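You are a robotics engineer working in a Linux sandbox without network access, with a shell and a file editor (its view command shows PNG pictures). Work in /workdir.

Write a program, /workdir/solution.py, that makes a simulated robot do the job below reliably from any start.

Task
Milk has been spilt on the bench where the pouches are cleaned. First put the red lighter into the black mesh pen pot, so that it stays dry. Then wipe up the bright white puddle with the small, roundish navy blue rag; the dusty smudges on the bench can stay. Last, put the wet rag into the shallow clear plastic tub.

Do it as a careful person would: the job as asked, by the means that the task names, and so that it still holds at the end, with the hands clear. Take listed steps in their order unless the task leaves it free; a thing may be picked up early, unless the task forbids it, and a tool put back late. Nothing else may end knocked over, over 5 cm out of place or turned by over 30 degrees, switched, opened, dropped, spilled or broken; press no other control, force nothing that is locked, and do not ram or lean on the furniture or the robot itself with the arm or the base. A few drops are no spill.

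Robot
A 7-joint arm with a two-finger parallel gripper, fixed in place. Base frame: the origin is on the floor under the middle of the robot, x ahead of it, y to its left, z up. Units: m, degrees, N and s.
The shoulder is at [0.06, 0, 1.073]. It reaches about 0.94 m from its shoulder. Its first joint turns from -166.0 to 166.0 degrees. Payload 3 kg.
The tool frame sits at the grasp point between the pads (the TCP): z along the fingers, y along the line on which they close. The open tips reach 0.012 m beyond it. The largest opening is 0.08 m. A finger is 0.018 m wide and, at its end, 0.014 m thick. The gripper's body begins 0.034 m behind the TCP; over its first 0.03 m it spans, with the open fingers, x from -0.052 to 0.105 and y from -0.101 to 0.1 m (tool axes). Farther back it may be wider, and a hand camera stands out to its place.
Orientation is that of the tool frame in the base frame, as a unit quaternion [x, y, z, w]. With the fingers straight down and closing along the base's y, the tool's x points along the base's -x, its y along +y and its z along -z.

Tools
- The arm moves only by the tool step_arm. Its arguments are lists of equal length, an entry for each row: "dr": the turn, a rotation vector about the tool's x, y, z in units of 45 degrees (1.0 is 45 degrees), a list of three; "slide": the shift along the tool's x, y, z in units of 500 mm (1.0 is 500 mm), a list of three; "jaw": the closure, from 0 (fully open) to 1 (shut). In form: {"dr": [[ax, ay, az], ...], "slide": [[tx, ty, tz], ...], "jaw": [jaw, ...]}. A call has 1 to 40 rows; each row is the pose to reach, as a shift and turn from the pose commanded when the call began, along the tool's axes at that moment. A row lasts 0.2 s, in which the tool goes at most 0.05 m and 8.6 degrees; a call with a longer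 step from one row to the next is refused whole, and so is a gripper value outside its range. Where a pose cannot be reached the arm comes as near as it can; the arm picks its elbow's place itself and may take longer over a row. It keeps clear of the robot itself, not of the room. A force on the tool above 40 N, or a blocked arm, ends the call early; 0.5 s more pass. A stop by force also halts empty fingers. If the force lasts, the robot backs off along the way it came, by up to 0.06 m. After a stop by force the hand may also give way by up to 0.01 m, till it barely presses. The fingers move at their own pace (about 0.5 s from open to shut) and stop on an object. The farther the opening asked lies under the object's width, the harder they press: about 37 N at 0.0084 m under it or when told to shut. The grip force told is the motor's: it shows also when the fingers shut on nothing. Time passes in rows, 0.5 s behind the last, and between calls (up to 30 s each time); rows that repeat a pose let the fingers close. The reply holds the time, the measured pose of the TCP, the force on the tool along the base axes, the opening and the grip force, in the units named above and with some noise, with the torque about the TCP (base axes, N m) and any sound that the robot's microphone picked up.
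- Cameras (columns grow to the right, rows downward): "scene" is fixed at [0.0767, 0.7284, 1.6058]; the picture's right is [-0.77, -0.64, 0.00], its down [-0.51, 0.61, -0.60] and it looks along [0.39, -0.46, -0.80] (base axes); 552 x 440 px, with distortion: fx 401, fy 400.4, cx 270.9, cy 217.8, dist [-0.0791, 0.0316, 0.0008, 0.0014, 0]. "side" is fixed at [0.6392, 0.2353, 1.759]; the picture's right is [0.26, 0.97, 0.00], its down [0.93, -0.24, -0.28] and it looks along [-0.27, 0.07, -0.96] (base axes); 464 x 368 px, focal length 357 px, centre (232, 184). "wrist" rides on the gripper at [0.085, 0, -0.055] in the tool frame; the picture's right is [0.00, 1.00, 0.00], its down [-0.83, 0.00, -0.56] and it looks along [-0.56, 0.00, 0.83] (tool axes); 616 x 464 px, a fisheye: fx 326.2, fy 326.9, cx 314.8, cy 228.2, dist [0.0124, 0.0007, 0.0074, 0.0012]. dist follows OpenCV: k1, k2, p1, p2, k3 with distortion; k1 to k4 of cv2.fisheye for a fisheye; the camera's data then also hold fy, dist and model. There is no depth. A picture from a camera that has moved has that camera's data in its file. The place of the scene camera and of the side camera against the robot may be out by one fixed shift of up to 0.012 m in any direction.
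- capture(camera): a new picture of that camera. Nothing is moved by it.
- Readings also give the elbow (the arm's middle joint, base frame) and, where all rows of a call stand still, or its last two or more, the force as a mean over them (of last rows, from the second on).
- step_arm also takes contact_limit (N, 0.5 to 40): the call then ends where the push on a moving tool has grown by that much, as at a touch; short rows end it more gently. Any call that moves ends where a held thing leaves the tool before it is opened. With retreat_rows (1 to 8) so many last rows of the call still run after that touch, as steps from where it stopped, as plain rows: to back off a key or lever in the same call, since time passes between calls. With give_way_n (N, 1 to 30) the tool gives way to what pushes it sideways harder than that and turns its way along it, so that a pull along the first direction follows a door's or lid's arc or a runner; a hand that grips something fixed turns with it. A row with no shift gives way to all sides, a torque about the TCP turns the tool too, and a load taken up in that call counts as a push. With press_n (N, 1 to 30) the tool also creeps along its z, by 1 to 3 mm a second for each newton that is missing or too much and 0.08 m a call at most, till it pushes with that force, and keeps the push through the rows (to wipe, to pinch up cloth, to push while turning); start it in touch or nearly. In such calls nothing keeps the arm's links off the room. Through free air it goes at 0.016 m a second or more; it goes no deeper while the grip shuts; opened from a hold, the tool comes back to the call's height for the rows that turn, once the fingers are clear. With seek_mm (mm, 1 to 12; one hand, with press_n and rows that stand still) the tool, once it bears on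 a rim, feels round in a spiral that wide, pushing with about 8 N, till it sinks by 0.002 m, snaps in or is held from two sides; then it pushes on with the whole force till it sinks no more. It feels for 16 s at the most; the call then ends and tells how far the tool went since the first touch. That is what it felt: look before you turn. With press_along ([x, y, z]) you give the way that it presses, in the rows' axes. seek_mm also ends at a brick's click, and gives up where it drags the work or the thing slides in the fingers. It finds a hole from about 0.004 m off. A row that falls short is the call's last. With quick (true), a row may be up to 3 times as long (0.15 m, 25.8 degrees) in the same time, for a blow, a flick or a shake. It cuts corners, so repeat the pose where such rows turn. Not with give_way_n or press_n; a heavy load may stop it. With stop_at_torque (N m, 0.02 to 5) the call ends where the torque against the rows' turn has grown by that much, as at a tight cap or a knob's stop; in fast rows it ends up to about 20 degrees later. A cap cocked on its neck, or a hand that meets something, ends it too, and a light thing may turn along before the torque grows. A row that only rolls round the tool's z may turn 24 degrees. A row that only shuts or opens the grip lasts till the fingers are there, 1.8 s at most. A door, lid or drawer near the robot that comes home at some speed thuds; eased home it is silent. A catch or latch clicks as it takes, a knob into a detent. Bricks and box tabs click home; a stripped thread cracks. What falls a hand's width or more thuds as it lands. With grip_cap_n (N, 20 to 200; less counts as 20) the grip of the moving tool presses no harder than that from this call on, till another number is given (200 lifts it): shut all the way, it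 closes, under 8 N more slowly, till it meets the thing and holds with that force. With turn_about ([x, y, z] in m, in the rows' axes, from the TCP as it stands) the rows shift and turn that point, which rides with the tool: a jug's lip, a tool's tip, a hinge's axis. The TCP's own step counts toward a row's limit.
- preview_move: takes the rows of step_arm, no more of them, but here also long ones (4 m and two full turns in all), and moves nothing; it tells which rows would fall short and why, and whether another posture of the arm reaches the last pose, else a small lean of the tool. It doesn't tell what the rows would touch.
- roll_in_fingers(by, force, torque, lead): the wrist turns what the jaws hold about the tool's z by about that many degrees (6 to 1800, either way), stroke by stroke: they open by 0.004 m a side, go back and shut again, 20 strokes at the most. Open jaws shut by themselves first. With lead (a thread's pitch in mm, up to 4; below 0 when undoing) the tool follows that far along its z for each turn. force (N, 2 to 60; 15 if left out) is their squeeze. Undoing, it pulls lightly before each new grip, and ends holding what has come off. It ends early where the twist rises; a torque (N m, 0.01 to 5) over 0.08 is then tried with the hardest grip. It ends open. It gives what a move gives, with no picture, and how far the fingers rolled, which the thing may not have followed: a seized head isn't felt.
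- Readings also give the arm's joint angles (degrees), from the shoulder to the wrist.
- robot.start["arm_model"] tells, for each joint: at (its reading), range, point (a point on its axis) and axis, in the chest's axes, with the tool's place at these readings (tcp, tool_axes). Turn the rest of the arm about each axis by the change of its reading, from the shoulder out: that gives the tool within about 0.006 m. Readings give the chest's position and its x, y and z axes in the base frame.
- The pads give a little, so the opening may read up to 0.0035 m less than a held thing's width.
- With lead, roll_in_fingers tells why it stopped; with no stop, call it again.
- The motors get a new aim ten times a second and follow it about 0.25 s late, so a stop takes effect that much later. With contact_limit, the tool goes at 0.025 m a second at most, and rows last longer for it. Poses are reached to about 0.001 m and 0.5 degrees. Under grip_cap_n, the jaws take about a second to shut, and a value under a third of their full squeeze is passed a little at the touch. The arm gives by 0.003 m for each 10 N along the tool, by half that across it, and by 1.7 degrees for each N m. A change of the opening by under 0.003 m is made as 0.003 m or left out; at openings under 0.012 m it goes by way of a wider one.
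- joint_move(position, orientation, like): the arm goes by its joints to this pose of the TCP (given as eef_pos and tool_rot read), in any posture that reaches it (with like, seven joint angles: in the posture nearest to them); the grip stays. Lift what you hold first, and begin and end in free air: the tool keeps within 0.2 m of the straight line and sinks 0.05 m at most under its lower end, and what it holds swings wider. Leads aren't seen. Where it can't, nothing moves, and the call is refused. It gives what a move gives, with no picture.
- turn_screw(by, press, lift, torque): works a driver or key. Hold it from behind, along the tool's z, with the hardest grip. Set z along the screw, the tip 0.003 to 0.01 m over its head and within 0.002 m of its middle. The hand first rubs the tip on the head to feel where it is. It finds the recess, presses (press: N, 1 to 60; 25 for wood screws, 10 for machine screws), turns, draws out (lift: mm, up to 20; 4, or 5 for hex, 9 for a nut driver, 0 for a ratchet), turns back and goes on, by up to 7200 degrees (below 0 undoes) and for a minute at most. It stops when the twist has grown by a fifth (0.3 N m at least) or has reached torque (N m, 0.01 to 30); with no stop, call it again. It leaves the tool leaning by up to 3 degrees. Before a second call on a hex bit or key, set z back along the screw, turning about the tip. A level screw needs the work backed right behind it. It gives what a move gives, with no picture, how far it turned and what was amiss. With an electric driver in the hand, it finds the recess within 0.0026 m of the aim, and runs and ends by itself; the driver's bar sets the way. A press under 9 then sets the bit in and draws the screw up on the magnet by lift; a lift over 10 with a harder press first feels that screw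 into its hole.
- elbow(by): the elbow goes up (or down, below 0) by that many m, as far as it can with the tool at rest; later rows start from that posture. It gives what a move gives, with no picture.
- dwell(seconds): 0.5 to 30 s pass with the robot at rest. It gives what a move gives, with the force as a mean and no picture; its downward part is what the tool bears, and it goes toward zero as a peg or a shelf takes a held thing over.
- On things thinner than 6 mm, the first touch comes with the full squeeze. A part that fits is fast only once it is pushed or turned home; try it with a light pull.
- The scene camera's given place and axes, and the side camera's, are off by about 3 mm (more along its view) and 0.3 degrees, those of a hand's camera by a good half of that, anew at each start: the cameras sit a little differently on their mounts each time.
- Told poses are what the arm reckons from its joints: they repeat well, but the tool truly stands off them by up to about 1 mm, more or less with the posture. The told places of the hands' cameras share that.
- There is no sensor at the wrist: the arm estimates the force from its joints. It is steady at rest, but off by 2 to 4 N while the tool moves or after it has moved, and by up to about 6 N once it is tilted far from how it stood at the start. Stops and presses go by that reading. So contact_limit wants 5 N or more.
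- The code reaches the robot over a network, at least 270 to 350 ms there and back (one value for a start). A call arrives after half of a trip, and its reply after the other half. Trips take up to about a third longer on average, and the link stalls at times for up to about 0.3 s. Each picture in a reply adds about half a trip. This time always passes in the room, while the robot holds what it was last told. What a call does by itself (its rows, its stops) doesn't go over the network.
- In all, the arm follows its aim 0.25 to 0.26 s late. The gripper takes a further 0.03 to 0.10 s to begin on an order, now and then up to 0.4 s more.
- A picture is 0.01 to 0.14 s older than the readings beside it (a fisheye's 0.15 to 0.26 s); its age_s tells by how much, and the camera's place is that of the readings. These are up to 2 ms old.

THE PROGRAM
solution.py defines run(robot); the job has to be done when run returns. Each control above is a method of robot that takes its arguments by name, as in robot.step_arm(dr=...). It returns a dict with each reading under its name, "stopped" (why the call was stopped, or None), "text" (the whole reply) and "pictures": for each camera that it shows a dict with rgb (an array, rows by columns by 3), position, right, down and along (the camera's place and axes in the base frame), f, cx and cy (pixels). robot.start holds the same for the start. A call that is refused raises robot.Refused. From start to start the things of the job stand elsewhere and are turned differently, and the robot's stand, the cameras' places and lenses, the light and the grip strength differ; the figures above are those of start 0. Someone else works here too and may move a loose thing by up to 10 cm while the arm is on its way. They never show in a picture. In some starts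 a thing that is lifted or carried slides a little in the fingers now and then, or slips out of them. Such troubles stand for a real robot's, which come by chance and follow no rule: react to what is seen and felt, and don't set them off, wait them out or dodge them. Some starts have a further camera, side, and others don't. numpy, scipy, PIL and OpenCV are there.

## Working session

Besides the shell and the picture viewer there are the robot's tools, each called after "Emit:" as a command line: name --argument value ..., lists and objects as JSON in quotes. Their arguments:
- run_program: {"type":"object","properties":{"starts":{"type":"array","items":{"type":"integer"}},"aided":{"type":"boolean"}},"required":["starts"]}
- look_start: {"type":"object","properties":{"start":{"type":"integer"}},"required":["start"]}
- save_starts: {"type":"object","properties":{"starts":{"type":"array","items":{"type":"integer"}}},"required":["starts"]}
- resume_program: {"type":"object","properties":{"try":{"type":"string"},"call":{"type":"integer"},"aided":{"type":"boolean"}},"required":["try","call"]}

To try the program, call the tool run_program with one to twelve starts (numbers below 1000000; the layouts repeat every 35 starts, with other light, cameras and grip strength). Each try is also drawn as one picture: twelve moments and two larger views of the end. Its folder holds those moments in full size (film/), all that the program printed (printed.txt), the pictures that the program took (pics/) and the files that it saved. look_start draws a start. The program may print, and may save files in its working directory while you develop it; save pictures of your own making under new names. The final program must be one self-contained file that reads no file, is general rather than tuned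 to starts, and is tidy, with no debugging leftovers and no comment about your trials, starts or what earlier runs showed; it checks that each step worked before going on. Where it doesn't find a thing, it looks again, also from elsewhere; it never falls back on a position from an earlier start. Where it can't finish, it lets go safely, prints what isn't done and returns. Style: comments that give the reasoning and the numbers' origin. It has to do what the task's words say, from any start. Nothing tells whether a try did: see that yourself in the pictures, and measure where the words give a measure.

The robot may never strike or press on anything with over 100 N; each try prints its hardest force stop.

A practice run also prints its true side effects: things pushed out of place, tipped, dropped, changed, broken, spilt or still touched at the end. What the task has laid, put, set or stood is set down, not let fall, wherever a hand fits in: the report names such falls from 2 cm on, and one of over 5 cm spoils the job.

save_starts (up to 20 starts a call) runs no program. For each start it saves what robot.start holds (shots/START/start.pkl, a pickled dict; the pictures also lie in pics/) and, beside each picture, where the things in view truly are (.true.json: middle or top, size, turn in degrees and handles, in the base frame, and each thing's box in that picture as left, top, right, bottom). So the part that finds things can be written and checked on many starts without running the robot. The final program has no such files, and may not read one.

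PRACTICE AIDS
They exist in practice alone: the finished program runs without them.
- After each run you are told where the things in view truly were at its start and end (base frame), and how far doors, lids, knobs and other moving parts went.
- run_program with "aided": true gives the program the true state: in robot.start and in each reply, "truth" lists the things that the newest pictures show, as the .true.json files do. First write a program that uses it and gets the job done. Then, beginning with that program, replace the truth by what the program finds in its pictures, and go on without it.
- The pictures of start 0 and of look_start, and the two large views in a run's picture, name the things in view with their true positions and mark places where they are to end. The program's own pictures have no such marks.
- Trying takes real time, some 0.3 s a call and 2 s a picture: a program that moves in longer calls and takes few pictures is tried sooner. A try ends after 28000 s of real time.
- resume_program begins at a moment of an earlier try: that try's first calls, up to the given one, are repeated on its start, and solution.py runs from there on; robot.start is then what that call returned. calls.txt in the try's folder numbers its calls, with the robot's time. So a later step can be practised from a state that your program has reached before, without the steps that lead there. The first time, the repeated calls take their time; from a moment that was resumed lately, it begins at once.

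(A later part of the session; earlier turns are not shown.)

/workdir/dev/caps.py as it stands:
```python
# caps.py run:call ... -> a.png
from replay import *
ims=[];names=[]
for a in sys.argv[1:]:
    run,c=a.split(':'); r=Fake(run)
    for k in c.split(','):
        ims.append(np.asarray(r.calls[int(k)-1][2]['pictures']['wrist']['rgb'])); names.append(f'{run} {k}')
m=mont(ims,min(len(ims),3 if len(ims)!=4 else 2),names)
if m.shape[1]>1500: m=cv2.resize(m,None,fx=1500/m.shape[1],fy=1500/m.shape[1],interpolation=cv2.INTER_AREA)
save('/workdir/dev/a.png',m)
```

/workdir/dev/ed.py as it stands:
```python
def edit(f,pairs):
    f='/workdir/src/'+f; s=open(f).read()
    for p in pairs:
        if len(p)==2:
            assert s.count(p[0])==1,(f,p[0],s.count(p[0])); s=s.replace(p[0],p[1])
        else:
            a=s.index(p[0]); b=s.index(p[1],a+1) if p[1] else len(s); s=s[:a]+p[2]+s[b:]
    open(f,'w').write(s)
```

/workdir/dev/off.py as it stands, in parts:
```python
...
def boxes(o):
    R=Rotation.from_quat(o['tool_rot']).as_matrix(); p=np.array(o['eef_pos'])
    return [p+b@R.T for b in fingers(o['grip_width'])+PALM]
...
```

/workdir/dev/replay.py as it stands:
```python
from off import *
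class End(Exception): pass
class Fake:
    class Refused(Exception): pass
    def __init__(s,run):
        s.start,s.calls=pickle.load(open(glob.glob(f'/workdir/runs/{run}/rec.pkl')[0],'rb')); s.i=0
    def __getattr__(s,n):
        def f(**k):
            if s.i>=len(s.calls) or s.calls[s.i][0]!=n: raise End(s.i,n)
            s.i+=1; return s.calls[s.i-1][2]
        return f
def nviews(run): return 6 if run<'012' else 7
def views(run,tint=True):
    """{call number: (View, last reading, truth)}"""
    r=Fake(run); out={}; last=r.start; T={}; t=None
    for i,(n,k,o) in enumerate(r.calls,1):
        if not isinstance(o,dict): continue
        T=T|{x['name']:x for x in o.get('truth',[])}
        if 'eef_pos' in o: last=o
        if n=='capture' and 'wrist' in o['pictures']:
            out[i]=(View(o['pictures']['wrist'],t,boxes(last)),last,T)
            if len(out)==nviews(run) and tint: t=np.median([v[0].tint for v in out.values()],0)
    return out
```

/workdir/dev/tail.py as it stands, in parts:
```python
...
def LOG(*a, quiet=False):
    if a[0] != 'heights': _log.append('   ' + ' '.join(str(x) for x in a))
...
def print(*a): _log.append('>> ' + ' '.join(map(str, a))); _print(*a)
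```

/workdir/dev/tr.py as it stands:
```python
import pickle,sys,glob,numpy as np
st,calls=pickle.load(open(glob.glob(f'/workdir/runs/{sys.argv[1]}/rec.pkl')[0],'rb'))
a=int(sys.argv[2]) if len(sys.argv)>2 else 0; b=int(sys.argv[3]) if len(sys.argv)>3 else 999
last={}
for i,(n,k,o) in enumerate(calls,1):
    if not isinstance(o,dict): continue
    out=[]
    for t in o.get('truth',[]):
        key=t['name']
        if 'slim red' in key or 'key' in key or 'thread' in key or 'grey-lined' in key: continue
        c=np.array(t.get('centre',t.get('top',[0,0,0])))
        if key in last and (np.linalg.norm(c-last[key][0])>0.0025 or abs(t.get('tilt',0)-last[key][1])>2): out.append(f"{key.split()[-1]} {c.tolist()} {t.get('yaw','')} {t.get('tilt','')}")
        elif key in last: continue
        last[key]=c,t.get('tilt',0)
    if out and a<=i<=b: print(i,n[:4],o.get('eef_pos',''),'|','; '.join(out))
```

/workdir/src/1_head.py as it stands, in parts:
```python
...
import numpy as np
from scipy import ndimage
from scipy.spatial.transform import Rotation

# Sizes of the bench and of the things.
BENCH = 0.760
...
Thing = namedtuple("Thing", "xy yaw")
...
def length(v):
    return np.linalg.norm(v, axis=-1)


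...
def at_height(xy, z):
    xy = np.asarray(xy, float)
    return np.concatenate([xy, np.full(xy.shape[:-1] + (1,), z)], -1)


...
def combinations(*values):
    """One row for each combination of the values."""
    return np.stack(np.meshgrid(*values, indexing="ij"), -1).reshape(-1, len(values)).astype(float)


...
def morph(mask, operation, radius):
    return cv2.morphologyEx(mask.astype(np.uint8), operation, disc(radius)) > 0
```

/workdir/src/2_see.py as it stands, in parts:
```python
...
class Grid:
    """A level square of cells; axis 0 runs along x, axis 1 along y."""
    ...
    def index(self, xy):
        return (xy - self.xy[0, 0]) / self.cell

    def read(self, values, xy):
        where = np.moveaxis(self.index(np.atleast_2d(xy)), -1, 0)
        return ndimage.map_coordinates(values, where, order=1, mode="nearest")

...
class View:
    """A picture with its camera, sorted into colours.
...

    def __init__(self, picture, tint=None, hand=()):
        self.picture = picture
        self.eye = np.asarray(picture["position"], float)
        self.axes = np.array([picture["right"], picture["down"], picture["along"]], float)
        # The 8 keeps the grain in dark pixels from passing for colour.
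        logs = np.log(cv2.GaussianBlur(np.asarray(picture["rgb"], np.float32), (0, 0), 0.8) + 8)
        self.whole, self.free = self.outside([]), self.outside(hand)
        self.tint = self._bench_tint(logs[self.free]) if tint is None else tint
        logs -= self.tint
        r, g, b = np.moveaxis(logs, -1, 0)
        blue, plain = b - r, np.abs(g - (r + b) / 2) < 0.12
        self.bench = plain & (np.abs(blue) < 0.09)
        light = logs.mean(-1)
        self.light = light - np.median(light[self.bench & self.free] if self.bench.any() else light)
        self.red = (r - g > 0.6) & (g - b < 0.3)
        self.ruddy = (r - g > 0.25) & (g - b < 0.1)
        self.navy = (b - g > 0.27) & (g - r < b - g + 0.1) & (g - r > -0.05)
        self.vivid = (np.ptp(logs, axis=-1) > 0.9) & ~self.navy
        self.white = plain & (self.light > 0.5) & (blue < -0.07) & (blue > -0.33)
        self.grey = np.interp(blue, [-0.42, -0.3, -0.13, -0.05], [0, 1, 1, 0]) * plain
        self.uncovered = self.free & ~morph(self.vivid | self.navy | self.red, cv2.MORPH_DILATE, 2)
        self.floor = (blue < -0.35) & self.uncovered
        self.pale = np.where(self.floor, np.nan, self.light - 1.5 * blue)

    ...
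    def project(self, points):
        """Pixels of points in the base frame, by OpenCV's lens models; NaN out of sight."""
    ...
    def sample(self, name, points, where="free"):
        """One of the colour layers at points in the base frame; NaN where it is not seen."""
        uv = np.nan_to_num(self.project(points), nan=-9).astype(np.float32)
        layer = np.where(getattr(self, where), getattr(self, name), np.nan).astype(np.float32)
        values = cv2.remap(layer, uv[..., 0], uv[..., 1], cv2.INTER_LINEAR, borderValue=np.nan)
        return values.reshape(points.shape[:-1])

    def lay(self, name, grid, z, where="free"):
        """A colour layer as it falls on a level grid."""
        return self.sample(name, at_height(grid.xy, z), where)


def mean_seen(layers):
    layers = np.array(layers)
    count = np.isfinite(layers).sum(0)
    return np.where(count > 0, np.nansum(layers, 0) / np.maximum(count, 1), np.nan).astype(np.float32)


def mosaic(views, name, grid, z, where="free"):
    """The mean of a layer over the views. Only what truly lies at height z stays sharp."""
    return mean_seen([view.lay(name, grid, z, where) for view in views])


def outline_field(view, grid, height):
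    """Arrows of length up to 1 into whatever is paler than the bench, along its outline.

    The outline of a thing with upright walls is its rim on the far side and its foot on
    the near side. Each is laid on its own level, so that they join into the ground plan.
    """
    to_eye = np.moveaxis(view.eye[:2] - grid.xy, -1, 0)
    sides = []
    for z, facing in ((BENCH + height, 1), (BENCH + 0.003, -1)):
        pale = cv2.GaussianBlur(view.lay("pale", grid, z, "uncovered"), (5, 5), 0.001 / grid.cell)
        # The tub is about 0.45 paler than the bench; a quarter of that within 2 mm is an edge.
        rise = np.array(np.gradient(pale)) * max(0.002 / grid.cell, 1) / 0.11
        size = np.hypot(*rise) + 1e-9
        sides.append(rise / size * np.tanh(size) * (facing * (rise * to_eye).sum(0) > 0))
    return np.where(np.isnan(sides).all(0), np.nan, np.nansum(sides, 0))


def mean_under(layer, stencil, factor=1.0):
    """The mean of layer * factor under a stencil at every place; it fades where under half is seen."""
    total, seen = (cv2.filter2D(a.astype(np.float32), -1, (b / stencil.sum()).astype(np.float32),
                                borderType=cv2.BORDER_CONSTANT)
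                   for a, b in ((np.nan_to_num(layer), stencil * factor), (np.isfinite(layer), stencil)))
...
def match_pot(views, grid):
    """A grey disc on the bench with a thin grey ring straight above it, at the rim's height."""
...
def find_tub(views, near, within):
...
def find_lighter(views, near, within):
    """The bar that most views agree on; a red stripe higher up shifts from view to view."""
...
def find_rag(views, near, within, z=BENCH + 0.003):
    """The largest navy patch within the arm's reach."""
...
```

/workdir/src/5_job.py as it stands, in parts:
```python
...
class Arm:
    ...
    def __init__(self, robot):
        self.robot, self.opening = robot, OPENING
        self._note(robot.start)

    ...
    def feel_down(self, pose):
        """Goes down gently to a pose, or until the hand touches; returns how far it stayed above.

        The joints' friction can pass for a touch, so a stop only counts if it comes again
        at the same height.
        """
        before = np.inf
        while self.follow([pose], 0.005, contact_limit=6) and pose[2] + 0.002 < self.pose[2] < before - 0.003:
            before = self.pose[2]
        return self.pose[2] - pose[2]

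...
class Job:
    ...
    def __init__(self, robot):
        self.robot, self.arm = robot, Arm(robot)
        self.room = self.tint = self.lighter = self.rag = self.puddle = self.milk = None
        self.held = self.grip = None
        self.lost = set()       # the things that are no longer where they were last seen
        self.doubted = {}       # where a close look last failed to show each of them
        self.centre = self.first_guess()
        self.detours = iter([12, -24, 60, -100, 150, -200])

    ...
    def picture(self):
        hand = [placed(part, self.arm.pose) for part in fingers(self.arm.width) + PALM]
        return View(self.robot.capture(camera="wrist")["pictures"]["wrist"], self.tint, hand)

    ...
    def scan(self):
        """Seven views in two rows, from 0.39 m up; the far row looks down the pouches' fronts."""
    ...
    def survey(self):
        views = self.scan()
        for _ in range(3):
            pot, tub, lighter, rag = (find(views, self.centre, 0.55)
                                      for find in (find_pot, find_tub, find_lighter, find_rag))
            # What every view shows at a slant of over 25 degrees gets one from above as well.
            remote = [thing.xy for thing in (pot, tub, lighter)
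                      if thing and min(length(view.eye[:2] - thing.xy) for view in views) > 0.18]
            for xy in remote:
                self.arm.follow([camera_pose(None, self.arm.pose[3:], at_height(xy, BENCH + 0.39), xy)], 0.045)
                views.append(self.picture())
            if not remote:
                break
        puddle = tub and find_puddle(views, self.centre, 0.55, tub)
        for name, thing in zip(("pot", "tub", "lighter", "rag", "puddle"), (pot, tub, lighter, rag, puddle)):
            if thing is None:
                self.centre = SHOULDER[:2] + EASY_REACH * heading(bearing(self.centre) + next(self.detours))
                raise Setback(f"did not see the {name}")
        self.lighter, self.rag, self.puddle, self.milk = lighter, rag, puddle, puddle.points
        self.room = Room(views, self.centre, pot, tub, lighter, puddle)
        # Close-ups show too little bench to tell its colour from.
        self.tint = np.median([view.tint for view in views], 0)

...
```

View /workdir/dev/a.png

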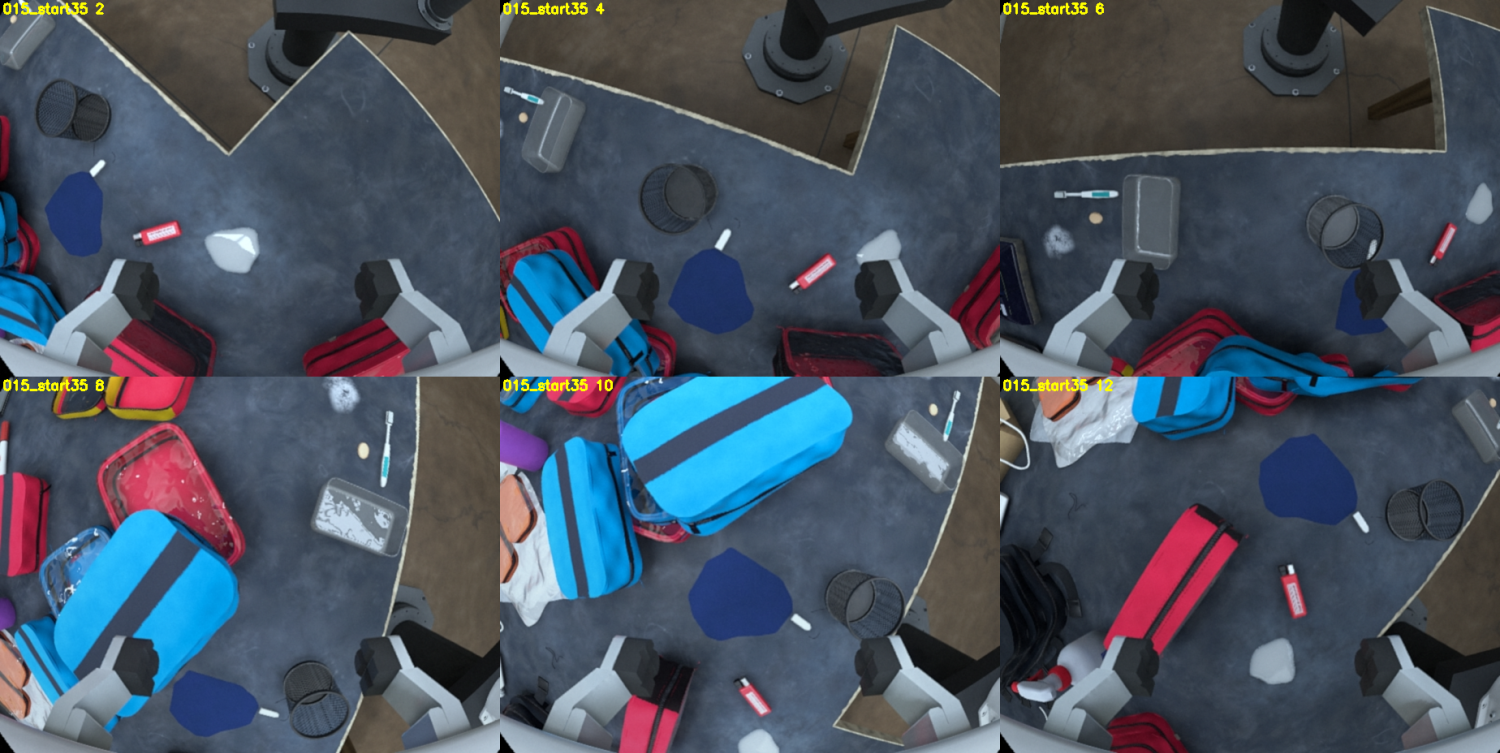

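```bash
cd /workdir/dev; cat > t7.py <<'EOF'
from replay import *
from multiprocessing import Pool
def one(run):
    V=list(views(run).values())[:7]; T=V[-1][2]; o=[]
    L=np.array(T['gas lighter']['centre'][:2]); P=np.array(T['pen pot']['centre'][:2])
    for v,last,_ in V:
        l=find_lighter([v],L,0.03); p,s=match_pot([v],Grid(P,.065,.001))
        o.append((l.xy-L if l else [np.nan]*2, p.xy-P, s, v.eye[:2]-P))
    p,s=match_pot([v[0] for v in V],Grid(P,.065,.0005))
    if len(sys.argv)<3:
        for a in o: print(np.round(np.array(a[0])*1000),np.round(a[1]*1000),round(a[2],2),a[3])
        print({k:v for k,v in V[0][0].picture.items() if k!='rgb'})
    return f"{run:12s} lighter rms {np.sqrt(np.nanmean([length(np.array(a[0]))**2 for a in o]))*1000:.1f} pot all {s:.2f} {np.round((p.xy-P)*1000)} single {np.round([a[2] for a in o],2)} err {np.round([length(a[1])*1000 for a in o])}"
runs=[p.split('/')[-2] for a in sys.argv[1:] for p in sorted(glob.glob(f'/workdir/runs/{a}*/rec.pkl'))]
with Pool(2) as p: print('\n'.join(p.map(one,runs)))
EOF
python t7.py 015_start35; python t7.py 014 015
```

```text
[nan nan] [ 8. -5.] 0.58 [-0.2704  0.0956]
[-0.  3.] [ 5. -2.] 0.55 [-0.1027  0.0044]
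[-2.  5.] [-2.  3.] 0.44 [ 0.0194 -0.1419]
[nan nan] [-8. -2.] 0.47 [ 0.2326 -0.053 ]
[-6.  1.] [-4. -8.] 0.56 [0.1174 0.1137]
[-1. -3.] [  0. -11.] 0.53 [-0.0397  0.2412]
[ 3. -4.] [  6. -11.] 0.71 [-0.2276  0.322 ]
{'position': array([0.2086, 0.4766, 1.1513]), 'right': array([-0.9992,  0.0405, -0.0019]), 'down': array([0.0403, 0.9968, 0.068 ]), 'along': array([ 0.0046,  0.068 , -0.9976]), 'f': 326.2, 'cx': 314.8, 'cy': 228.2, 'fy': 326.9, 'dist': array([0.0124, 0.0007, 0.0074, 0.0012]), 'model': 'fisheye', 'age_s': 0.251}
015_start35  lighter rms 4.7 pot all 0.21 [ 6. -5.] single [0.58 0.55 0.44 0.47 0.56 0.53 0.71] err [ 9.  5.  4.  8.  9. 11. 13.]
014_start10  lighter rms 4.2 pot all 0.58 [2. 3.] single [0.68 0.68 0.49 0.06 0.63 0.51 0.07] err [ 4.  4.  3. 18.  3.  4. 35.]
014_start11  lighter rms 47.5 pot all 0.46 [1. 1.] single [0.6  0.66 0.69 0.   0.47 0.54 0.66] err [ 3.  2.  4. 92.  4.  3.  3.]
014_start13  lighter rms 2.1 pot all 0.60 [0. 0.] single [0.7  0.69 0.63 0.   0.68 0.67 0.62] err [1. 1. 1. 3. 2. 2. 3.]
014_start15  lighter rms 1.3 pot all 0.57 [-1. -2.] single [0.65 0.63 0.   0.   0.66 0.64 0.31] err [ 2.  2. 92. 92.  3.  3.  4.]
014_start16  lighter rms 39.3 pot all 0.53 [-1.  1.] single [0.64 0.64 0.58 0.4  0.52 0.64 0.52] err [1. 1. 6. 5. 3. 1. 1.]
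014_start17  lighter rms 2.3 pot all 0.60 [-1. -2.] single [0.66 0.68 0.64 0.38 0.34 0.71 0.68] err [3. 3. 3. 1. 1. 1. 1.]
014_start18  lighter rms 3.9 pot all 0.52 [1. 0.] single [0.6  0.63 0.58 0.   0.12 0.57 0.63] err [ 2.  1.  3. 92.  4.  3.  3.]
014_start19  lighter rms 2.1 pot all 0.57 [-2. -1.] single [0.66 0.7  0.65 0.51 0.64 0.66 0.  ] err [ 5.  2.  1.  1.  2.  3. 10.]
014_start2   lighter rms 2.7 pot all 0.49 [-1. -1.] single [0.61 0.6  0.66 0.   0.48 0.66 0.55] err [ 2.  2.  4. 92.  1.  4.  3.]
014_start3   lighter rms 2.0 pot all 0.60 [ 0. -2.] single [0.62 0.68 0.62 0.   0.67 0.57 0.49] err [1. 4. 1. 9. 3. 2. 1.]
014_start5   lighter rms 4.6 pot all 0.60 [0. 1.] single [0.63 0.62 0.69 0.65 0.67 0.11 0.14] err [ 3.  1.  1.  1.  2.  4. 24.]
014_start7   lighter rms 3.6 pot all 0.45 [ 0. -1.] single [0.21 0.47 0.63 0.62 0.55 0.32 0.  ] err [ 6.  5.  1.  2.  2.  2. 92.]
015_start35  lighter rms 4.7 pot all 0.21 [ 6. -5.] single [0.58 0.55 0.44 0.47 0.56 0.53 0.71] err [ 9.  5.  4.  8.  9. 11. 13.]
015_start36  lighter rms 3.6 pot all 0.44 [ 1. -2.] single [0.61 0.61 0.67 0.   0.44 0.54 0.62] err [ 2.  1.  3. 92.  4.  6.  6.]
015_start37  lighter rms 2.1 pot all 0.62 [2. 0.] single [0.69 0.61 0.59 0.56 0.64 0.58 0.  ] err [ 2.  1.  2.  1.  1.  2. 92.]
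015_start38  lighter rms 3.6 pot all 0.48 [1. 1.] single [0.63 0.66 0.61 0.56 0.67 0.6  0.56] err [2. 4. 5. 3. 2. 2. 3.]
015_start39  lighter rms 3.8 pot all 0.42 [-2.  0.] single [0.1  0.68 0.44 0.15 0.48 0.66 0.03] err [42.  5.  2. 18.  2.  2. 40.]
015_start40  lighter rms 4.3 pot all 0.55 [ 3. -1.] single [0.66 0.64 0.68 0.15 0.2  0.7  0.72] err [ 6.  4.  2. 13.  6.  3.  4.]
015_start42  lighter rms 2.2 pot all 0.54 [-1. -1.] single [0.   0.49 0.68 0.67 0.57 0.4  0.  ] err [92.  1.  0.  3.  2.  3. 92.]
015_start45  lighter rms 2.8 pot all 0.64 [ 2. -1.] single [0.68 0.69 0.61 0.05 0.68 0.45 0.16] err [ 1.  2.  2. 18.  3.  3. 30.]
015_start46  lighter rms 1.9 pot all 0.60 [-1. -2.] single [0.71 0.7  0.65 0.66 0.57 0.67 0.  ] err [ 2.  2.  4.  3.  3.  2. 92.]
015_start47  lighter rms 2.6 pot all 0.58 [ 0. -1.] single [0.62 0.69 0.67 0.04 0.66 0.59 0.22] err [1. 3. 2. 7. 1. 2. 6.]
015_start48  lighter rms 2.1 pot all 0.55 [ 2. -1.] single [0.64 0.64 0.66 0.64 0.66 0.69 0.02] err [7. 5. 3. 2. 1. 2. 9.]
015_start52  lighter rms 1.9 pot all 0.54 [-1. -1.] single [0.59 0.65 0.65 0.6  0.67 0.21 0.18] err [ 2.  1.  4.  2.  3. 45.  9.]
```

```bash
cd /workdir/dev; cat > t8.py <<'EOF'
from replay import *
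from multiprocessing import Pool
from scipy.optimize import least_squares
def unproj(c,uv):
    x=(uv[:,0]-c['cx'])/c['f']; y=(uv[:,1]-c['cy'])/c['fy']; r=np.hypot(x,y); k=c['dist']; t=r.copy()
    for _ in range(8): t=r/(1+t*t*(k[0]+t*t*(k[1]+t*t*(k[2]+t*t*k[3]))))
    return np.stack([x/r*np.sin(t),y/r*np.sin(t),np.cos(t)],1)
def one(run):
    VV=list(views(run).values()); T=VV[6][2]; V=[v[0] for v in VV[:8 if run!='015_start35' else 7]]
    c=np.array(T['navy wiping rag']['centre'][:2])+[-.1,-.05]; g=Grid(c,.36,.001)
    I=[]
    for v in V:
        v.ok=v.free&~morph(v.vivid&~v.red|morph(v.red,cv2.MORPH_OPEN,12)|v.floor|(v.light<-.5)&~v.navy,cv2.MORPH_DILATE,3)
        I.append(v.lay('light',g,BENCH+.001,'ok'))
    P=np.array(T['pen pot']['centre'][:2]); U=np.array(T['clear plastic tub']['centre'][:2]); Lx=np.array(T['gas lighter']['centre'][:2])
    M=[]; h,s=18,22
    for i in range(len(V)):
      for j in range(i):
        for a in range(45,676,24):
          for b in range(45,676,24):
            if length(g.xy[a,b]-P)<.11 or length(g.xy[a,b]-U)<.11 or length(g.xy[a,b]-Lx)<.06: continue
            p=I[i][a-h:a+h+1,b-h:b+h+1]; q=I[j][a-h-s:a+h+s+1,b-h-s:b+h+s+1]
            if np.isnan(p).any() or np.isnan(q).any(): continue
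            hp=lambda x: cv2.GaussianBlur(x,(0,0),1.2)-cv2.GaussianBlur(x,(0,0),6)
            r=cv2.matchTemplate(hp(q),hp(p),cv2.TM_CCOEFF_NORMED); k=np.unravel_index(r.argmax(),r.shape)
            if r.max()<.72 or min(k)<3 or max(k)>2*s-3: continue
            w=r[k[0]-3:k[0]+4,k[1]-3:k[1]+4]
            if max(w[0].max(),w[-1].max(),w[:,0].max(),w[:,-1].max())>r.max()-.06: continue
            d=np.array(k,float)-s+[.5*(w[2,3]-w[4,3])/(w[2,3]+w[4,3]-2*w[3,3]),.5*(w[3,2]-w[3,4])/(w[3,2]+w[3,4]-2*w[3,3])]
            M.append((i,j,*V[i].project(at_height(g.xy[a,b],BENCH+.001)),*V[j].project(at_height(g.xy[a,b]+d*.001,BENCH+.001))))
    M=np.array(M); E=np.array([v.eye for v in V]); A=np.array([v.axes for v in V])
    def res(x,prior):
        c=dict(V[0].picture); c['f']*=1+x[6]; c['fy']*=1+x[6]; out=[]
        for k in (0,1):
            idx=M[:,k].astype(int); d=Rotation.from_rotvec(x[3:6]).apply(unproj(c,M[:,2+2*k:4+2*k])); d=np.einsum('ni,nij->nj',d,A[idx]); e=E[idx]+x[:3]@A[idx]
            out.append(e[:,:2]+d[:,:2]*((BENCH+x[7]-e[:,2])/d[:,2])[:,None])
        return np.r_[((out[0]-out[1])/.001).ravel(),x/prior]
    o=f'{run:12s} n{len(M)} close{(M[:,0]==7).sum()} raw {np.median(np.abs(res(np.zeros(8),1)[:-8])):.1f}'
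    for prior in ([.003,.003,.01,.005,.005,.005,.02,.01],[.003,.003,.01,.005,.005,.005,1e-6,1e-6],[.003,.003,1e-6,.005,.005,.005,.02,1e-6]):
        r=least_squares(res,np.zeros(8),loss='soft_l1',f_scale=.7,args=(np.array(prior),),x_scale=prior)
        o+=f' | {np.median(np.abs(r.fun[:-8])):.2f}'+(f' t{np.round(r.x[:3]*1000,1)} r{np.round(np.degrees(r.x[3:6]),2)} f{r.x[6]*100:.1f} z{r.x[7]*1000:.1f}' if prior[7]>.001 else f' tz{r.x[2]*1000:.1f} f{r.x[6]*100:.1f}')
    return o
runs=[p.split('/')[-2] for a in sys.argv[1:] for p in sorted(glob.glob(f'/workdir/runs/{a}*/rec.pkl'))]
with Pool(2) as p: print('\n'.join(p.map(one,runs)))
EOF
time python t8.py 015
```

```text
015_start35  n635 close0 raw 3.7 | 0.35 t[-0.2 -1.1  4.8] r[-0.07  0.11  0.05] f-0.1 z4.3 | 0.36 tz8.6 f-0.0 | 0.54 tz0.0 f1.7
015_start36  n704 close103 raw 1.5 | 0.35 t[ 0.2 -0.2  2.8] r[-0.01 -0.09  0.23] f-0.1 z0.1 | 0.36 tz2.5 f-0.0 | 0.43 tz0.0 f0.5
015_start37  n877 close107 raw 0.8 | 0.45 t[ 1.  -1.2  0.8] r[-0.14 -0.15 -0.15] f-0.0 z-1.6 | 0.45 tz-0.8 f0.0 | 0.46 tz-0.0 f-0.1
015_start38  n618 close49 raw 3.4 | 0.32 t[ 1.4 -1.1  9.3] r[0.04 0.26 0.01] f-0.2 z-6.9 | 0.33 tz2.1 f-0.0 | 0.38 tz0.0 f0.4
015_start39  n388 close53 raw 3.9 | 0.34 t[ 1.2  4.6 -1.2] r[ 0.08  0.14 -0.6 ] f-0.3 z4.1 | 0.45 tz1.7 f-0.0 | 0.50 tz0.0 f0.3
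015_start40  n782 close32 raw 2.1 | 0.31 t[0.3 0.2 1. ] r[-0.11  0.38  0.22] f-0.1 z1.0 | 0.34 tz1.2 f-0.0 | 0.36 tz0.0 f0.2
015_start42  n1112 close88 raw 1.2 | 0.25 t[ 0.9 -0.1  7.2] r[ 0.05 -0.17 -0.09] f-0.0 z-5.2 | 0.28 tz2.1 f0.0 | 0.31 tz0.0 f0.4
015_start45  n1018 close74 raw 1.8 | 0.41 t[ 0.1 -0.1 -4.7] r[-0.34  0.1   0.06] f-0.2 z4.5 | 0.45 tz-1.3 f-0.0 | 0.46 tz-0.0 f-0.2
015_start46  n607 close60 raw 1.2 | 0.31 t[ 0.8 -0.7  1.9] r[-0.24  0.06 -0.01] f0.0 z0.1 | 0.31 tz2.1 f0.0 | 0.37 tz0.0 f0.3
015_start47  n635 close75 raw 1.0 | 0.38 t[1.5 1.4 1.7] r[-0.01 -0.01 -0.28] f0.2 z-1.8 | 0.38 tz0.8 f0.0 | 0.38 tz-0.0 f0.2
015_start48  n680 close109 raw 1.9 | 0.36 t[ 1.9 -0.3 -2.6] r[-0.14  0.13  0.15] f-0.0 z5.8 | 0.41 tz3.0 f-0.0 | 0.50 tz0.0 f0.6
015_start52  n208 close23 raw 1.4 | 0.52 t[ 1.4 -0.5 -4. ] r[-0.14  0.   -0.04] f0.1 z6.1 | 0.52 tz2.6 f0.0 | 0.57 tz0.0 f0.5
real	0m20.316s
user	0m36.853s
sys	0m2.679s
```

```bash
cd /workdir/dev; cat > /tmp/e.py <<'EOF'
from ed import edit
edit('1_head.py',[('from scipy import ndimage\n','from scipy import ndimage\nfrom scipy.optimize import least_squares\n')])
edit('2_see.py',[
('''    def __init__(self, picture, tint=None, hand=()):
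        self.picture = picture
        self.eye = np.asarray(picture["position"], float)
        self.axes = np.array([picture["right"], picture["down"], picture["along"]], float)
''','''    def __init__(self, picture, tint=None, hand=(), mount=(0.0,) * 6):
        self.picture, self.hand = picture, hand
        told = np.array([picture["right"], picture["down"], picture["along"]], float)
        self.eye = picture["position"] + mount[:3] @ told
        self.axes = Rotation.from_rotvec(mount[3:] @ told).apply(told)
'''),
('''        return self.sample(name, at_height(grid.xy, z), where)
''','''        return self.sample(name, at_height(grid.xy, z), where)

    def sway(self, xy):
        """How the place of a mark on the bench changes with each of the mount's six errors."""
        ray = at_height(xy, BENCH) - self.eye
        moves = np.vstack([self.axes, np.cross(self.axes, ray)])
        return (moves - moves[:, 2:] * ray / ray[2])[:, :2].T


def find_mount(views, centre):
    """The shift and turn (rad), along its own axes, by which the hand camera sits off its told place.

    Left as it is, that can put a thing out by 0.01 m. It is found by asking that the
    scuffs on the bench fall on the same places from every view.
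    """
    grid, patch, play = Grid(centre, 0.4, 0.001), 18, 25    # in cells
    plans = [view.lay("light", grid, BENCH, "flat") for view in views]
    plans = [cv2.GaussianBlur(plan, (5, 5), 1.2) - cv2.blur(plan, (15, 15)) for plan in plans]
    # The errors' usual sizes, from the camera's description, hold what the views leave open.
    usual = np.array([0.002, 0.002, 0.004, *np.radians([0.2] * 3)])
    sways, shifts = [np.diag(grid.cell / usual)], [np.zeros(6)]
    for x, y in combinations(*[range(50, len(grid.xy) - 50, 30)] * 2).astype(int):
        around = [plan[x - patch - play:x + patch + play, y - patch - play:y + patch + play] for plan in plans]
        seeing = [k for k, part in enumerate(around) if np.isfinite(part).all()]
        for a, b in ((a, b) for a in seeing for b in seeing if a < b):
            likeness = cv2.matchTemplate(around[b], around[a][play:-play, play:-play], cv2.TM_CCOEFF_NORMED)
            if likeness.max() > 0.6:
                sways.append(views[a].sway(grid.xy[x, y]) - views[b].sway(grid.xy[x, y]))
                shifts.append(grid.cell * (np.argwhere(likeness == likeness.max())[0] - play))
    sways, shifts = np.vstack(sways), np.hstack(shifts)
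    fit = least_squares(lambda mount: sways @ mount - shifts, np.zeros(6), x_scale=usual,
                        loss="soft_l1", f_scale=grid.cell / 2)
    LOG("mount", len(shifts) // 2, fit.x[:3] * 1000, np.degrees(fit.x[3:]), np.median(np.abs(shifts)), np.median(np.abs(fit.fun)))
    return fit.x
'''),
('''        self.pale = np.where''','''        self.flat = self.free & ~morph(self.vivid | self.floor, cv2.MORPH_OPEN, 1)
        self.pale = np.where'''),
])
edit('5_job.py',[
('        self.held = self.grip = None\n','        self.held = self.grip = None\n        self.mount = np.zeros(6)\n'),
('["wrist"], self.tint, hand)','["wrist"], self.tint, hand, self.mount)'),
('''        views = self.scan()
        for _ in range(3):''','''        views = self.scan()
        self.mount += find_mount(views, self.centre)
        views = [View(view.picture, None, view.hand, self.mount) for view in views]
        for _ in range(3):'''),
])
EOF
PYTHONPATH=. python /tmp/e.py; python - <<'EOF'
s=open('replay.py').read()
s=s[:s.index('def views(')]+'''def views(run,tint=True):
    """{call number: (View, last reading, truth)}"""
    r=Fake(run); out={}; last=r.start; T={}; t=None; m=np.zeros(6)
    for i,(n,k,o) in enumerate(r.calls,1):
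        if not isinstance(o,dict): continue
        T=T|{x['name']:x for x in o.get('truth',[])}
        if 'eef_pos' in o: last=o
        if n=='capture' and 'wrist' in o['pictures']:
            out[i]=(View(o['pictures']['wrist'],t,boxes(last),m),last,T)
            if len(out)==nviews(run) and tint:
                t=np.median([v[0].tint for v in out.values()],0); V=[v[0] for v in out.values()]
                m=find_mount(V,find_rag(V,np.array([.55,.58]),.2).xy)
                out={k:(View(v.picture,None,v.hand,m),a,b) for k,(v,a,b) in out.items()}
    return out
'''
open('replay.py','w').write(s)
s=open('t7.py').read()
s=s.replace("""    return f"{run:12s} lighter rms""","""    M=LAST['mount'][-1]; U=np.array(T['clear plastic tub']['centre'][:2]); u=find_tub([v[0] for v in V],U,.02); l=find_lighter([v[0] for v in V],L,.3)
    return f"{run:12s} n{M[0]} {np.round(M[1],1)} {np.round(M[2],2)} {M[3]*1000:.1f}>{M[4]*1000:.2f} pot {s:.2f} {np.round((p.xy-P)*1000)} tub {LAST['tub'][-1][1]:.2f} {np.round((u.xy-U)*1000)} lighter {np.round((l.xy-L)*1000)}"
    return f"{run:12s} lighter rms""")
open('t7.py','w').write(s)
EOF
time python t7.py 014 015
```

```text
014_start10  n3 [0. 0. 0.] [0. 0. 0.] 0.0>0.00 pot 0.58 [2. 3.] tub 0.63 [2. 2.] lighter [1. 2.]
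014_start11  n3 [0. 0. 0.] [0. 0. 0.] 0.0>0.00 pot 0.46 [1. 1.] tub 0.46 [ 2. -2.] lighter [-0.  1.]
014_start13  n3 [0. 0. 0.] [0. 0. 0.] 0.0>0.00 pot 0.60 [0. 0.] tub 0.51 [-1.  1.] lighter [ 0. -2.]
014_start15  n3 [0. 0. 0.] [0. 0. 0.] 0.0>0.00 pot 0.57 [-1. -2.] tub 0.65 [ 0. -1.] lighter [0. 1.]
014_start16  n3 [0. 0. 0.] [0. 0. 0.] 0.0>0.00 pot 0.53 [-1.  1.] tub 0.54 [-1.  2.] lighter [-2.  2.]
014_start17  n3 [0. 0. 0.] [0. 0. 0.] 0.0>0.00 pot 0.60 [-1. -2.] tub 0.66 [-1. -1.] lighter [-0.  1.]
014_start18  n3 [0. 0. 0.] [0. 0. 0.] 0.0>0.00 pot 0.52 [1. 0.] tub 0.61 [2. 1.] lighter [1. 1.]
014_start19  n3 [0. 0. 0.] [0. 0. 0.] 0.0>0.00 pot 0.57 [-2. -1.] tub 0.39 [-2. -1.] lighter [-3. -0.]
014_start2   n3 [0. 0. 0.] [0. 0. 0.] 0.0>0.00 pot 0.49 [-1. -1.] tub 0.63 [ 0. -1.] lighter [-1. -1.]
014_start3   n3 [0. 0. 0.] [0. 0. 0.] 0.0>0.00 pot 0.60 [ 0. -2.] tub 0.69 [ 1. -3.] lighter [ 0. -3.]
014_start5   n3 [0. 0. 0.] [0. 0. 0.] 0.0>0.00 pot 0.60 [0. 1.] tub 0.69 [-1.  1.] lighter [0. 2.]
014_start7   n3 [0. 0. 0.] [0. 0. 0.] 0.0>0.00 pot 0.45 [ 0. -1.] tub 0.50 [ 0. -4.] lighter [0. 1.]
015_start35  n3 [0. 0. 0.] [0. 0. 0.] 0.0>0.00 pot 0.21 [ 6. -5.] tub 0.42 [ 5. -8.] lighter [-1. -3.]
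015_start36  n3 [0. 0. 0.] [0. 0. 0.] 0.0>0.00 pot 0.44 [ 1. -2.] tub 0.63 [ 2. -3.] lighter [-1. -1.]
015_start37  n3 [0. 0. 0.] [0. 0. 0.] 0.0>0.00 pot 0.62 [2. 0.] tub 0.73 [ 1. -1.] lighter [2. 1.]
015_start38  n3 [0. 0. 0.] [0. 0. 0.] 0.0>0.00 pot 0.48 [1. 1.] tub 0.50 [ 3. -4.] lighter [ 3. -1.]
015_start39  n3 [0. 0. 0.] [0. 0. 0.] 0.0>0.00 pot 0.42 [-2.  0.] tub 0.50 [ 0. -5.] lighter [0. 3.]
015_start40  n3 [0. 0. 0.] [0. 0. 0.] 0.0>0.00 pot 0.55 [ 3. -1.] tub 0.54 [ 3. -1.] lighter [1. 3.]
015_start42  n3 [0. 0. 0.] [0. 0. 0.] 0.0>0.00 pot 0.54 [-1. -1.] tub 0.54 [-1. -1.] lighter [-1. -1.]
015_start45  n3 [0. 0. 0.] [0. 0. 0.] 0.0>0.00 pot 0.64 [ 2. -1.] tub 0.62 [3. 0.] lighter [ 1. -0.]
015_start46  n3 [0. 0. 0.] [0. 0. 0.] 0.0>0.00 pot 0.60 [-1. -2.] tub 0.57 [ 0. -3.] lighter [-0. -1.]
015_start47  n3 [0. 0. 0.] [0. 0. 0.] 0.0>0.00 pot 0.58 [ 0. -1.] tub 0.44 [-1. -2.] lighter [ 2. -0.]
015_start48  n3 [0. 0. 0.] [0. 0. 0.] 0.0>0.00 pot 0.55 [ 2. -1.] tub 0.40 [ 3. -2.] lighter [ 2. -0.]
015_start52  n3 [0. 0. 0.] [0. 0. 0.] 0.0>0.00 pot 0.54 [-1. -1.] tub 0.59 [-1. -2.] lighter [ 2. -0.]
real	0m51.139s
user	1m35.291s
sys	0m4.995s
```

```bash
cd /workdir/dev; sed -i 's/cv2.blur(plan, (15, 15))/cv2.GaussianBlur(plan, (19, 19), 6)/' ../src/2_see.py; time python t7.py 014 015
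```

```text
014_start10  n750 [ 1.1 -0.2 -2.2] [ 0.02  0.09 -0.2 ] 2.0>0.44 pot 0.65 [1. 1.] tub 0.70 [1. 2.] lighter [1. 1.]
014_start11  n558 [-1.7 -2.2  4.1] [-0.27  0.25 -0.21] 3.0>0.90 pot 0.64 [0. 1.] tub 0.65 [0. 0.] lighter [1. 1.]
014_start13  n632 [ 1.   0.9 -1.8] [ 0.02  0.02 -0.27] 2.0>0.50 pot 0.66 [0. 1.] tub 0.52 [0. 1.] lighter [-0. -1.]
014_start15  n518 [-0.1 -1.2  1.3] [-0.31 -0.04  0.  ] 1.0>0.52 pot 0.61 [-1.  0.] tub 0.72 [-1.  0.] lighter [-1.  1.]
014_start16  n449 [0.3 1.7 2.6] [ 0.24 -0.01 -0.04] 1.0>0.71 pot 0.61 [-1.  2.] tub 0.59 [-2.  2.] lighter [-2.  2.]
014_start17  n565 [1.1 0.8 0.1] [-0.06  0.08 -0.06] 1.0>0.69 pot 0.64 [-2. -1.] tub 0.70 [-2. -1.] lighter [-2. -1.]
014_start18  n675 [0.4 1.2 1.1] [ 0.02 -0.08  0.14] 1.0>0.57 pot 0.61 [1. 2.] tub 0.69 [1. 1.] lighter [1. 1.]
014_start19  n728 [-0.7 -0.4 -1.4] [-0.05 -0.13 -0.17] 2.0>0.54 pot 0.65 [-0. -1.] tub 0.45 [-1.  0.] lighter [-0. -0.]
014_start2   n600 [-1.9  1.3  1.5] [-0.14  0.01 -0.02] 2.0>0.62 pot 0.62 [0. 1.] tub 0.74 [-1.  1.] lighter [-0.  2.]
014_start3   n612 [3.  0.1 0.2] [-0.09 -0.27  0.1 ] 1.0>0.56 pot 0.61 [ 0. -2.] tub 0.70 [ 0. -3.] lighter [-1. -2.]
014_start5   n451 [1.  0.4 1.5] [ 0.11 -0.2   0.01] 2.0>0.95 pot 0.66 [0. 1.] tub 0.73 [-1.  2.] lighter [0. 2.]
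014_start7   n660 [0.7 1.9 6.1] [0.06 0.14 0.05] 3.0>0.55 pot 0.58 [-0.  1.] tub 0.63 [-1.  1.] lighter [-1.  0.]
015_start35  n616 [-0.1 -1.4  8.8] [-0.04  0.06  0.03] 4.0>0.56 pot 0.63 [-1. -3.] tub 0.61 [ 0. -3.] lighter [ 1. -2.]
015_start36  n703 [ 0.1 -1.2  2.6] [-0.14 -0.08  0.23] 2.0>0.57 pot 0.62 [ 0. -2.] tub 0.76 [ 0. -2.] lighter [ 0. -1.]
015_start37  n687 [ 1.4 -1.  -0.7] [-0.14 -0.18 -0.15] 1.0>0.57 pot 0.63 [ 2. -1.] tub 0.74 [ 2. -1.] lighter [2. 1.]
015_start38  n575 [ 2.3 -0.3  2.1] [-0.02  0.23 -0.02] 4.0>0.57 pot 0.62 [-0.  0.] tub 0.72 [-1. -1.] lighter [-1.  1.]
015_start39  n386 [1.5 4.1 1.8] [ 0.09  0.15 -0.55] 4.0>0.48 pot 0.66 [-1. -2.] tub 0.66 [-1. -2.] lighter [-1. -1.]
015_start40  n687 [0.2 0.  1.3] [-0.12  0.37  0.2 ] 2.0>0.55 pot 0.66 [1. 0.] tub 0.76 [0. 0.] lighter [1. 1.]
015_start42  n528 [1.2 0.7 2.3] [ 0.04 -0.16 -0.09] 1.0>0.37 pot 0.59 [-1.  0.] tub 0.58 [-1.  0.] lighter [-1. -0.]
015_start45  n882 [-0.1 -0.8 -1. ] [-0.32  0.1   0.06] 2.0>0.67 pot 0.64 [1. 1.] tub 0.64 [2. 0.] lighter [0. 1.]
015_start46  n611 [ 0.8 -0.8  2.7] [-0.25  0.05 -0.03] 2.0>0.60 pot 0.67 [-2. -1.] tub 0.70 [-1. -1.] lighter [-1. -1.]
015_start47  n664 [2.6 1.9 1.1] [ 0.04 -0.12 -0.26] 1.0>0.63 pot 0.65 [0. 1.] tub 0.47 [0. 1.] lighter [1. 1.]
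015_start48  n548 [ 2.3 -1.3  3.2] [-0.21  0.1   0.16] 2.0>0.50 pot 0.66 [ 0. -1.] tub 0.54 [-1. -1.] lighter [-1. -1.]
015_start52  n444 [ 1.2 -1.6  3.5] [-0.24  0.01 -0.07] 2.0>0.93 pot 0.63 [-2.  0.] tub 0.70 [-3. -1.] lighter [-1.  0.]
real	0m56.414s
user	1m44.929s
sys	0m4.681s
```

```bash
cd /workdir; cat > dev/sum.sh <<'EOF'
#!/bin/bash
# sum.sh prefix pattern...
p=$1; shift
for d in /workdir/runs/$p*; do echo -n "${d##*/}: "; grep -E "${1:-^   (milk|hold|rim|in tub|red in)|>>}" $d/log.txt | sed -e "s/{'camera': 'wrist'}//; s/Thing(xy=array//; s/step_ //; s/np.float64//g; s/array//g; s/; trying again//" | sed -E 's/([0-9]\.[0-9]{3})[0-9]+/\1/g; s/ +/ /g' | cut -c1-170 | tr '\n' ';'; echo; done
EOF
chmod +x dev/sum.sh; dev/sum.sh 015 '^   (tub T|milk|in tub)|>>' | grep -v start35; for r in 37 39; do python dev/tr.py 015_start$r 0 20; done; cd dev; grep -B1 -e '^   tub T' ../runs/015_start4{0,5}/log.txt | grep capture
```

```text
015_start36:  tub ([0.634, 0.288]), yaw=89.0) 0.622; milk 0 0.040; tub ([0.632, 0.291]), yaw=88.0) 0.568; tub ([0.632, 0.290]), yaw=89.0) 0.529; in tub ((1.0), (-0.007));>> done;
015_start37:  tub ([0.726, 0.305]), yaw=110.0) 0.732;>> the lighter is not where it was; milk 0 0.020; tub ([0.726, 0.305]), yaw=110.0) 0.609; tub ([0.726, 0.306]), yaw=110.0) 0.817; in tub ((1.0), (-0.007));>> done;
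015_start38:  tub ([0.749, 0.245]), yaw=111.0) 0.500; milk 78 0.065;>> some milk is left; milk 0 0.060; tub ([0.748, 0.248]), yaw=112.0) 0.386; tub ([0.747, 0.251]), yaw=111.0) 0.499; in tub ((1.0), (-0.009));>> done;
015_start39:  tub ([0.680, 0.332]), yaw=69.0) 0.504;>> the lighter is not where it was; milk 0 0.046; tub ([0.679, 0.333]), yaw=69.0) 0.508; tub ([0.681, 0.334]), yaw=70.0) 0.530; in tub ((1.0), (-0.003));>> done;
015_start40:  tub ([0.610, 0.274]), yaw=101.0) 0.542; milk 1 0.044; tub ([0.628, 0.277]), yaw=78.0) 0.065;>> the tub is not where it was; tub ([0.609, 0.275]), yaw=100.0) 0.846; tub ([0.626, 0.279]), yaw=80.0) 0.100; tub ([0.609, 0.275]), yaw=101.0) 0.616; in tub ((1.0), (-0.006));>> done;
015_start42:  tub ([0.760, 0.206]), yaw=46.0) 0.543; milk 0 0.045; tub ([0.760, 0.207]), yaw=45.0) 0.638; tub ([0.760, 0.207]), yaw=45.0) 0.528; in tub ((1.0), (-0.006));>> done;
015_start45:  tub ([0.716, 0.376]), yaw=18.0) 0.618; milk 0 0.059; tub ([0.703, 0.387]), yaw=37.0) 0.214;>> the tub is not where it was; tub ([0.714, 0.376]), yaw=18.0) 0.770; tub ([0.714, 0.377]), yaw=19.0) 0.413; tub ([0.713, 0.377]), yaw=18.0) 0.405; in tub ((1.0), (-0.004));>> done;
015_start46:  tub ([0.615, 0.311]), yaw=6.0) 0.568; milk 0 0.056; tub ([0.613, 0.314]), yaw=4.0) 0.648; tub ([0.437, 0.194]), yaw=100.0) 0.129; in tub ((1.0), (-0.005));>> done;
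015_start47:  tub ([0.696, 0.252]), yaw=59.0) 0.443; milk 0 0.066; tub ([0.696, 0.251]), yaw=61.0) 0.380; tub ([0.698, 0.253]), yaw=59.0) 0.469; in tub ((1.0), (-0.004));>> done;
015_start48:  tub ([0.800, 0.237]), yaw=128.0) 0.393; milk 0 0.073; tub ([0.796, 0.239]), yaw=128.0) 0.225; tub ([0.797, 0.241]), yaw=125.0) 0.274; in tub ((1.0), (-0.006));>> done;
015_start52:  tub ([0.644, 0.320]), yaw=136.0) 0.590; milk 0 0.060; tub ([0.643, 0.321]), yaw=135.0) 0.759; tub ([0.642, 0.322]), yaw=136.0) 0.632; in tub ((1.0), (-0.004));>> done;
20 step [0.3849, 0.5934, 0.7985] | lighter [0.384, 0.593, 0.791] -74.0 0
../runs/015_start40/log.txt-54 capture {'camera': 'wrist'}
../runs/015_start40/log.txt-56 capture {'camera': 'wrist'}
../runs/015_start40/log.txt-58 capture {'camera': 'wrist'}
../runs/015_start40/log.txt-67 capture {'camera': 'wrist'}
../runs/015_start45/log.txt-46 capture {'camera': 'wrist'}
../runs/015_start45/log.txt-48 capture {'camera': 'wrist'}
../runs/015_start45/log.txt-50 capture {'camera': 'wrist'}
../runs/015_start45/log.txt-59 capture {'camera': 'wrist'}
```

```bash
cd /workdir; for r in 37 39; do grep -v -e 'cheapest' -e '^   bar' -e '^   white' -e route runs/015_start$r/log.txt | grep -B12 -A8 '^>> the lighter is not where' | sed -e "s/{'camera': 'wrist'}//; s/Thing(xy=array//; s/step_ //; s/np.float64//g; s/contact_limit/cl/; s/ F\[.*//" | cut -c1-150; python dev/tr.py 015_start$r 0 36; done;  grep -B1 -e '^   tub T' runs/015_start4{6,8}/log.txt | grep capture
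```

```text
20 3  t47.2 p[0.3849, 0.5934, 0.7985]
21 26  t53.3 p[0.3839, 0.5629, 0.7992]
22 6 {'cl': 6} t55.7 p[0.384, 0.563, 0.7739]
23 3  t57.3 p[0.384, 0.5631, 0.774]
24 3  t58.7 p[0.3846, 0.5635, 0.8144]
25 11  t61.8 p[0.431, 0.563, 0.9296]
26 1  t63.0 p[0.4309, 0.563, 0.9295]
27 capture 
   foot grip [  0.3529   0.5654   0.7768 175.4261  38.       0.    ] 0.0
28 36  t71.8 p[0.353, 0.5658, 0.8213]
29 capture 
   pot ([0.4837, 0.4511]), yaw=0.0) 0.25355663895606995
>> the lighter is not where it was; trying again
30 10  t75.4 p[0.3067, 0.5636, 0.9297]
31 1  t76.6 p[0.3067, 0.5636, 0.9296]
32 capture 
33 8  t79.5 p[0.2868, 0.6239, 0.93]
34 capture 
   foot grip [  0.3046   0.6454   0.7768 149.421   38.       0.    ] 10.224852071005916
   other Grip(pose=array([  0.3326,   0.6289,   0.7738, 149.421 ,   0.    ,   0.    ]), opening=(0.04), hold=array([0.    , 0.    , 0.7738, 0.    , 0.
35 12  t83.8 p[0.3047, 0.6454, 0.8224]
20 step [0.3849, 0.5934, 0.7985] | lighter [0.384, 0.593, 0.791] -74.0 0
21 step [0.3839, 0.5629, 0.7992] | lighter [0.382, 0.564, 0.791] 177.0 1
22 step [0.384, 0.563, 0.7739] | lighter [0.382, 0.564, 0.766] 176.0 0
28 step [0.353, 0.5658, 0.8213] | lighter [0.33, 0.629, 0.766] 149.0 0
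11 6  t19.4 p[0.4458, 0.732, 1.0604]
12 capture 
13 6  t22.3 p[0.2296, 0.8087, 1.0591]
14 capture 
   pot ([0.5223, 0.4691]), yaw=0.0) 0.424957275390625
   tub ([0.6803, 0.3326]), yaw=69.0) 0.5045886039733887
   foot grip [   0.4382    0.6892    0.7762 -281.3099   20.        0.    ] inf
   other Grip(pose=array([ 0.4319,  0.6573,  0.7738, 78.6901,  0.    ,  0.    ]), opening=(0.04), hold=array([0.    , 0.    , 0.7738, 0.    , 0.    , 
15 31  t43.7 p[0.4312, 0.6592, 0.8186]
16 capture 
   pot ([0.4423, 0.6476]), yaw=0.0) 0.10327989608049393
   lighter at [-0.0335 -0.0129] [0.0316 0.0094]
>> the lighter is not where it was; trying again
17 21  t49.7 p[0.386, 0.6703, 0.93]
18 1  t51.0 p[0.3861, 0.6703, 0.9299]
19 capture 
   foot grip [   0.4416    0.6858    0.7762 -281.6893   20.        0.    ] inf
   other Grip(pose=array([ 0.435 ,  0.654 ,  0.7738, 78.3107,  0.    ,  0.    ]), opening=(0.04), hold=array([0.    , 0.    , 0.7738, 0.    , 0.    , 
20 21  t57.2 p[0.4355, 0.6537, 0.8195]
21 capture 
   pot ([0.4478, 0.6421]), yaw=0.0) 0.10694622248411179
25 step [0.4348, 0.6538, 0.7982] | lighter [0.434, 0.653, 0.791] 78.0 0
26 step [0.4357, 0.6238, 0.7991] | lighter [0.436, 0.624, 0.792] 155.0 0
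27 step [0.4347, 0.6244, 0.7744] | lighter [0.435, 0.624, 0.767] 155.0 0
runs/015_start46/log.txt-69 capture {'camera': 'wrist'}
runs/015_start46/log.txt-78 capture {'camera': 'wrist'}
runs/015_start48/log.txt-46 capture {'camera': 'wrist'}
runs/015_start48/log.txt-55 capture {'camera': 'wrist'}
```

```bash
cd /workdir/dev; python caps.py 015_start46:78 015_start48:46,55 015_start45:46,59 015_start40:54
```

```text
(no output)
```

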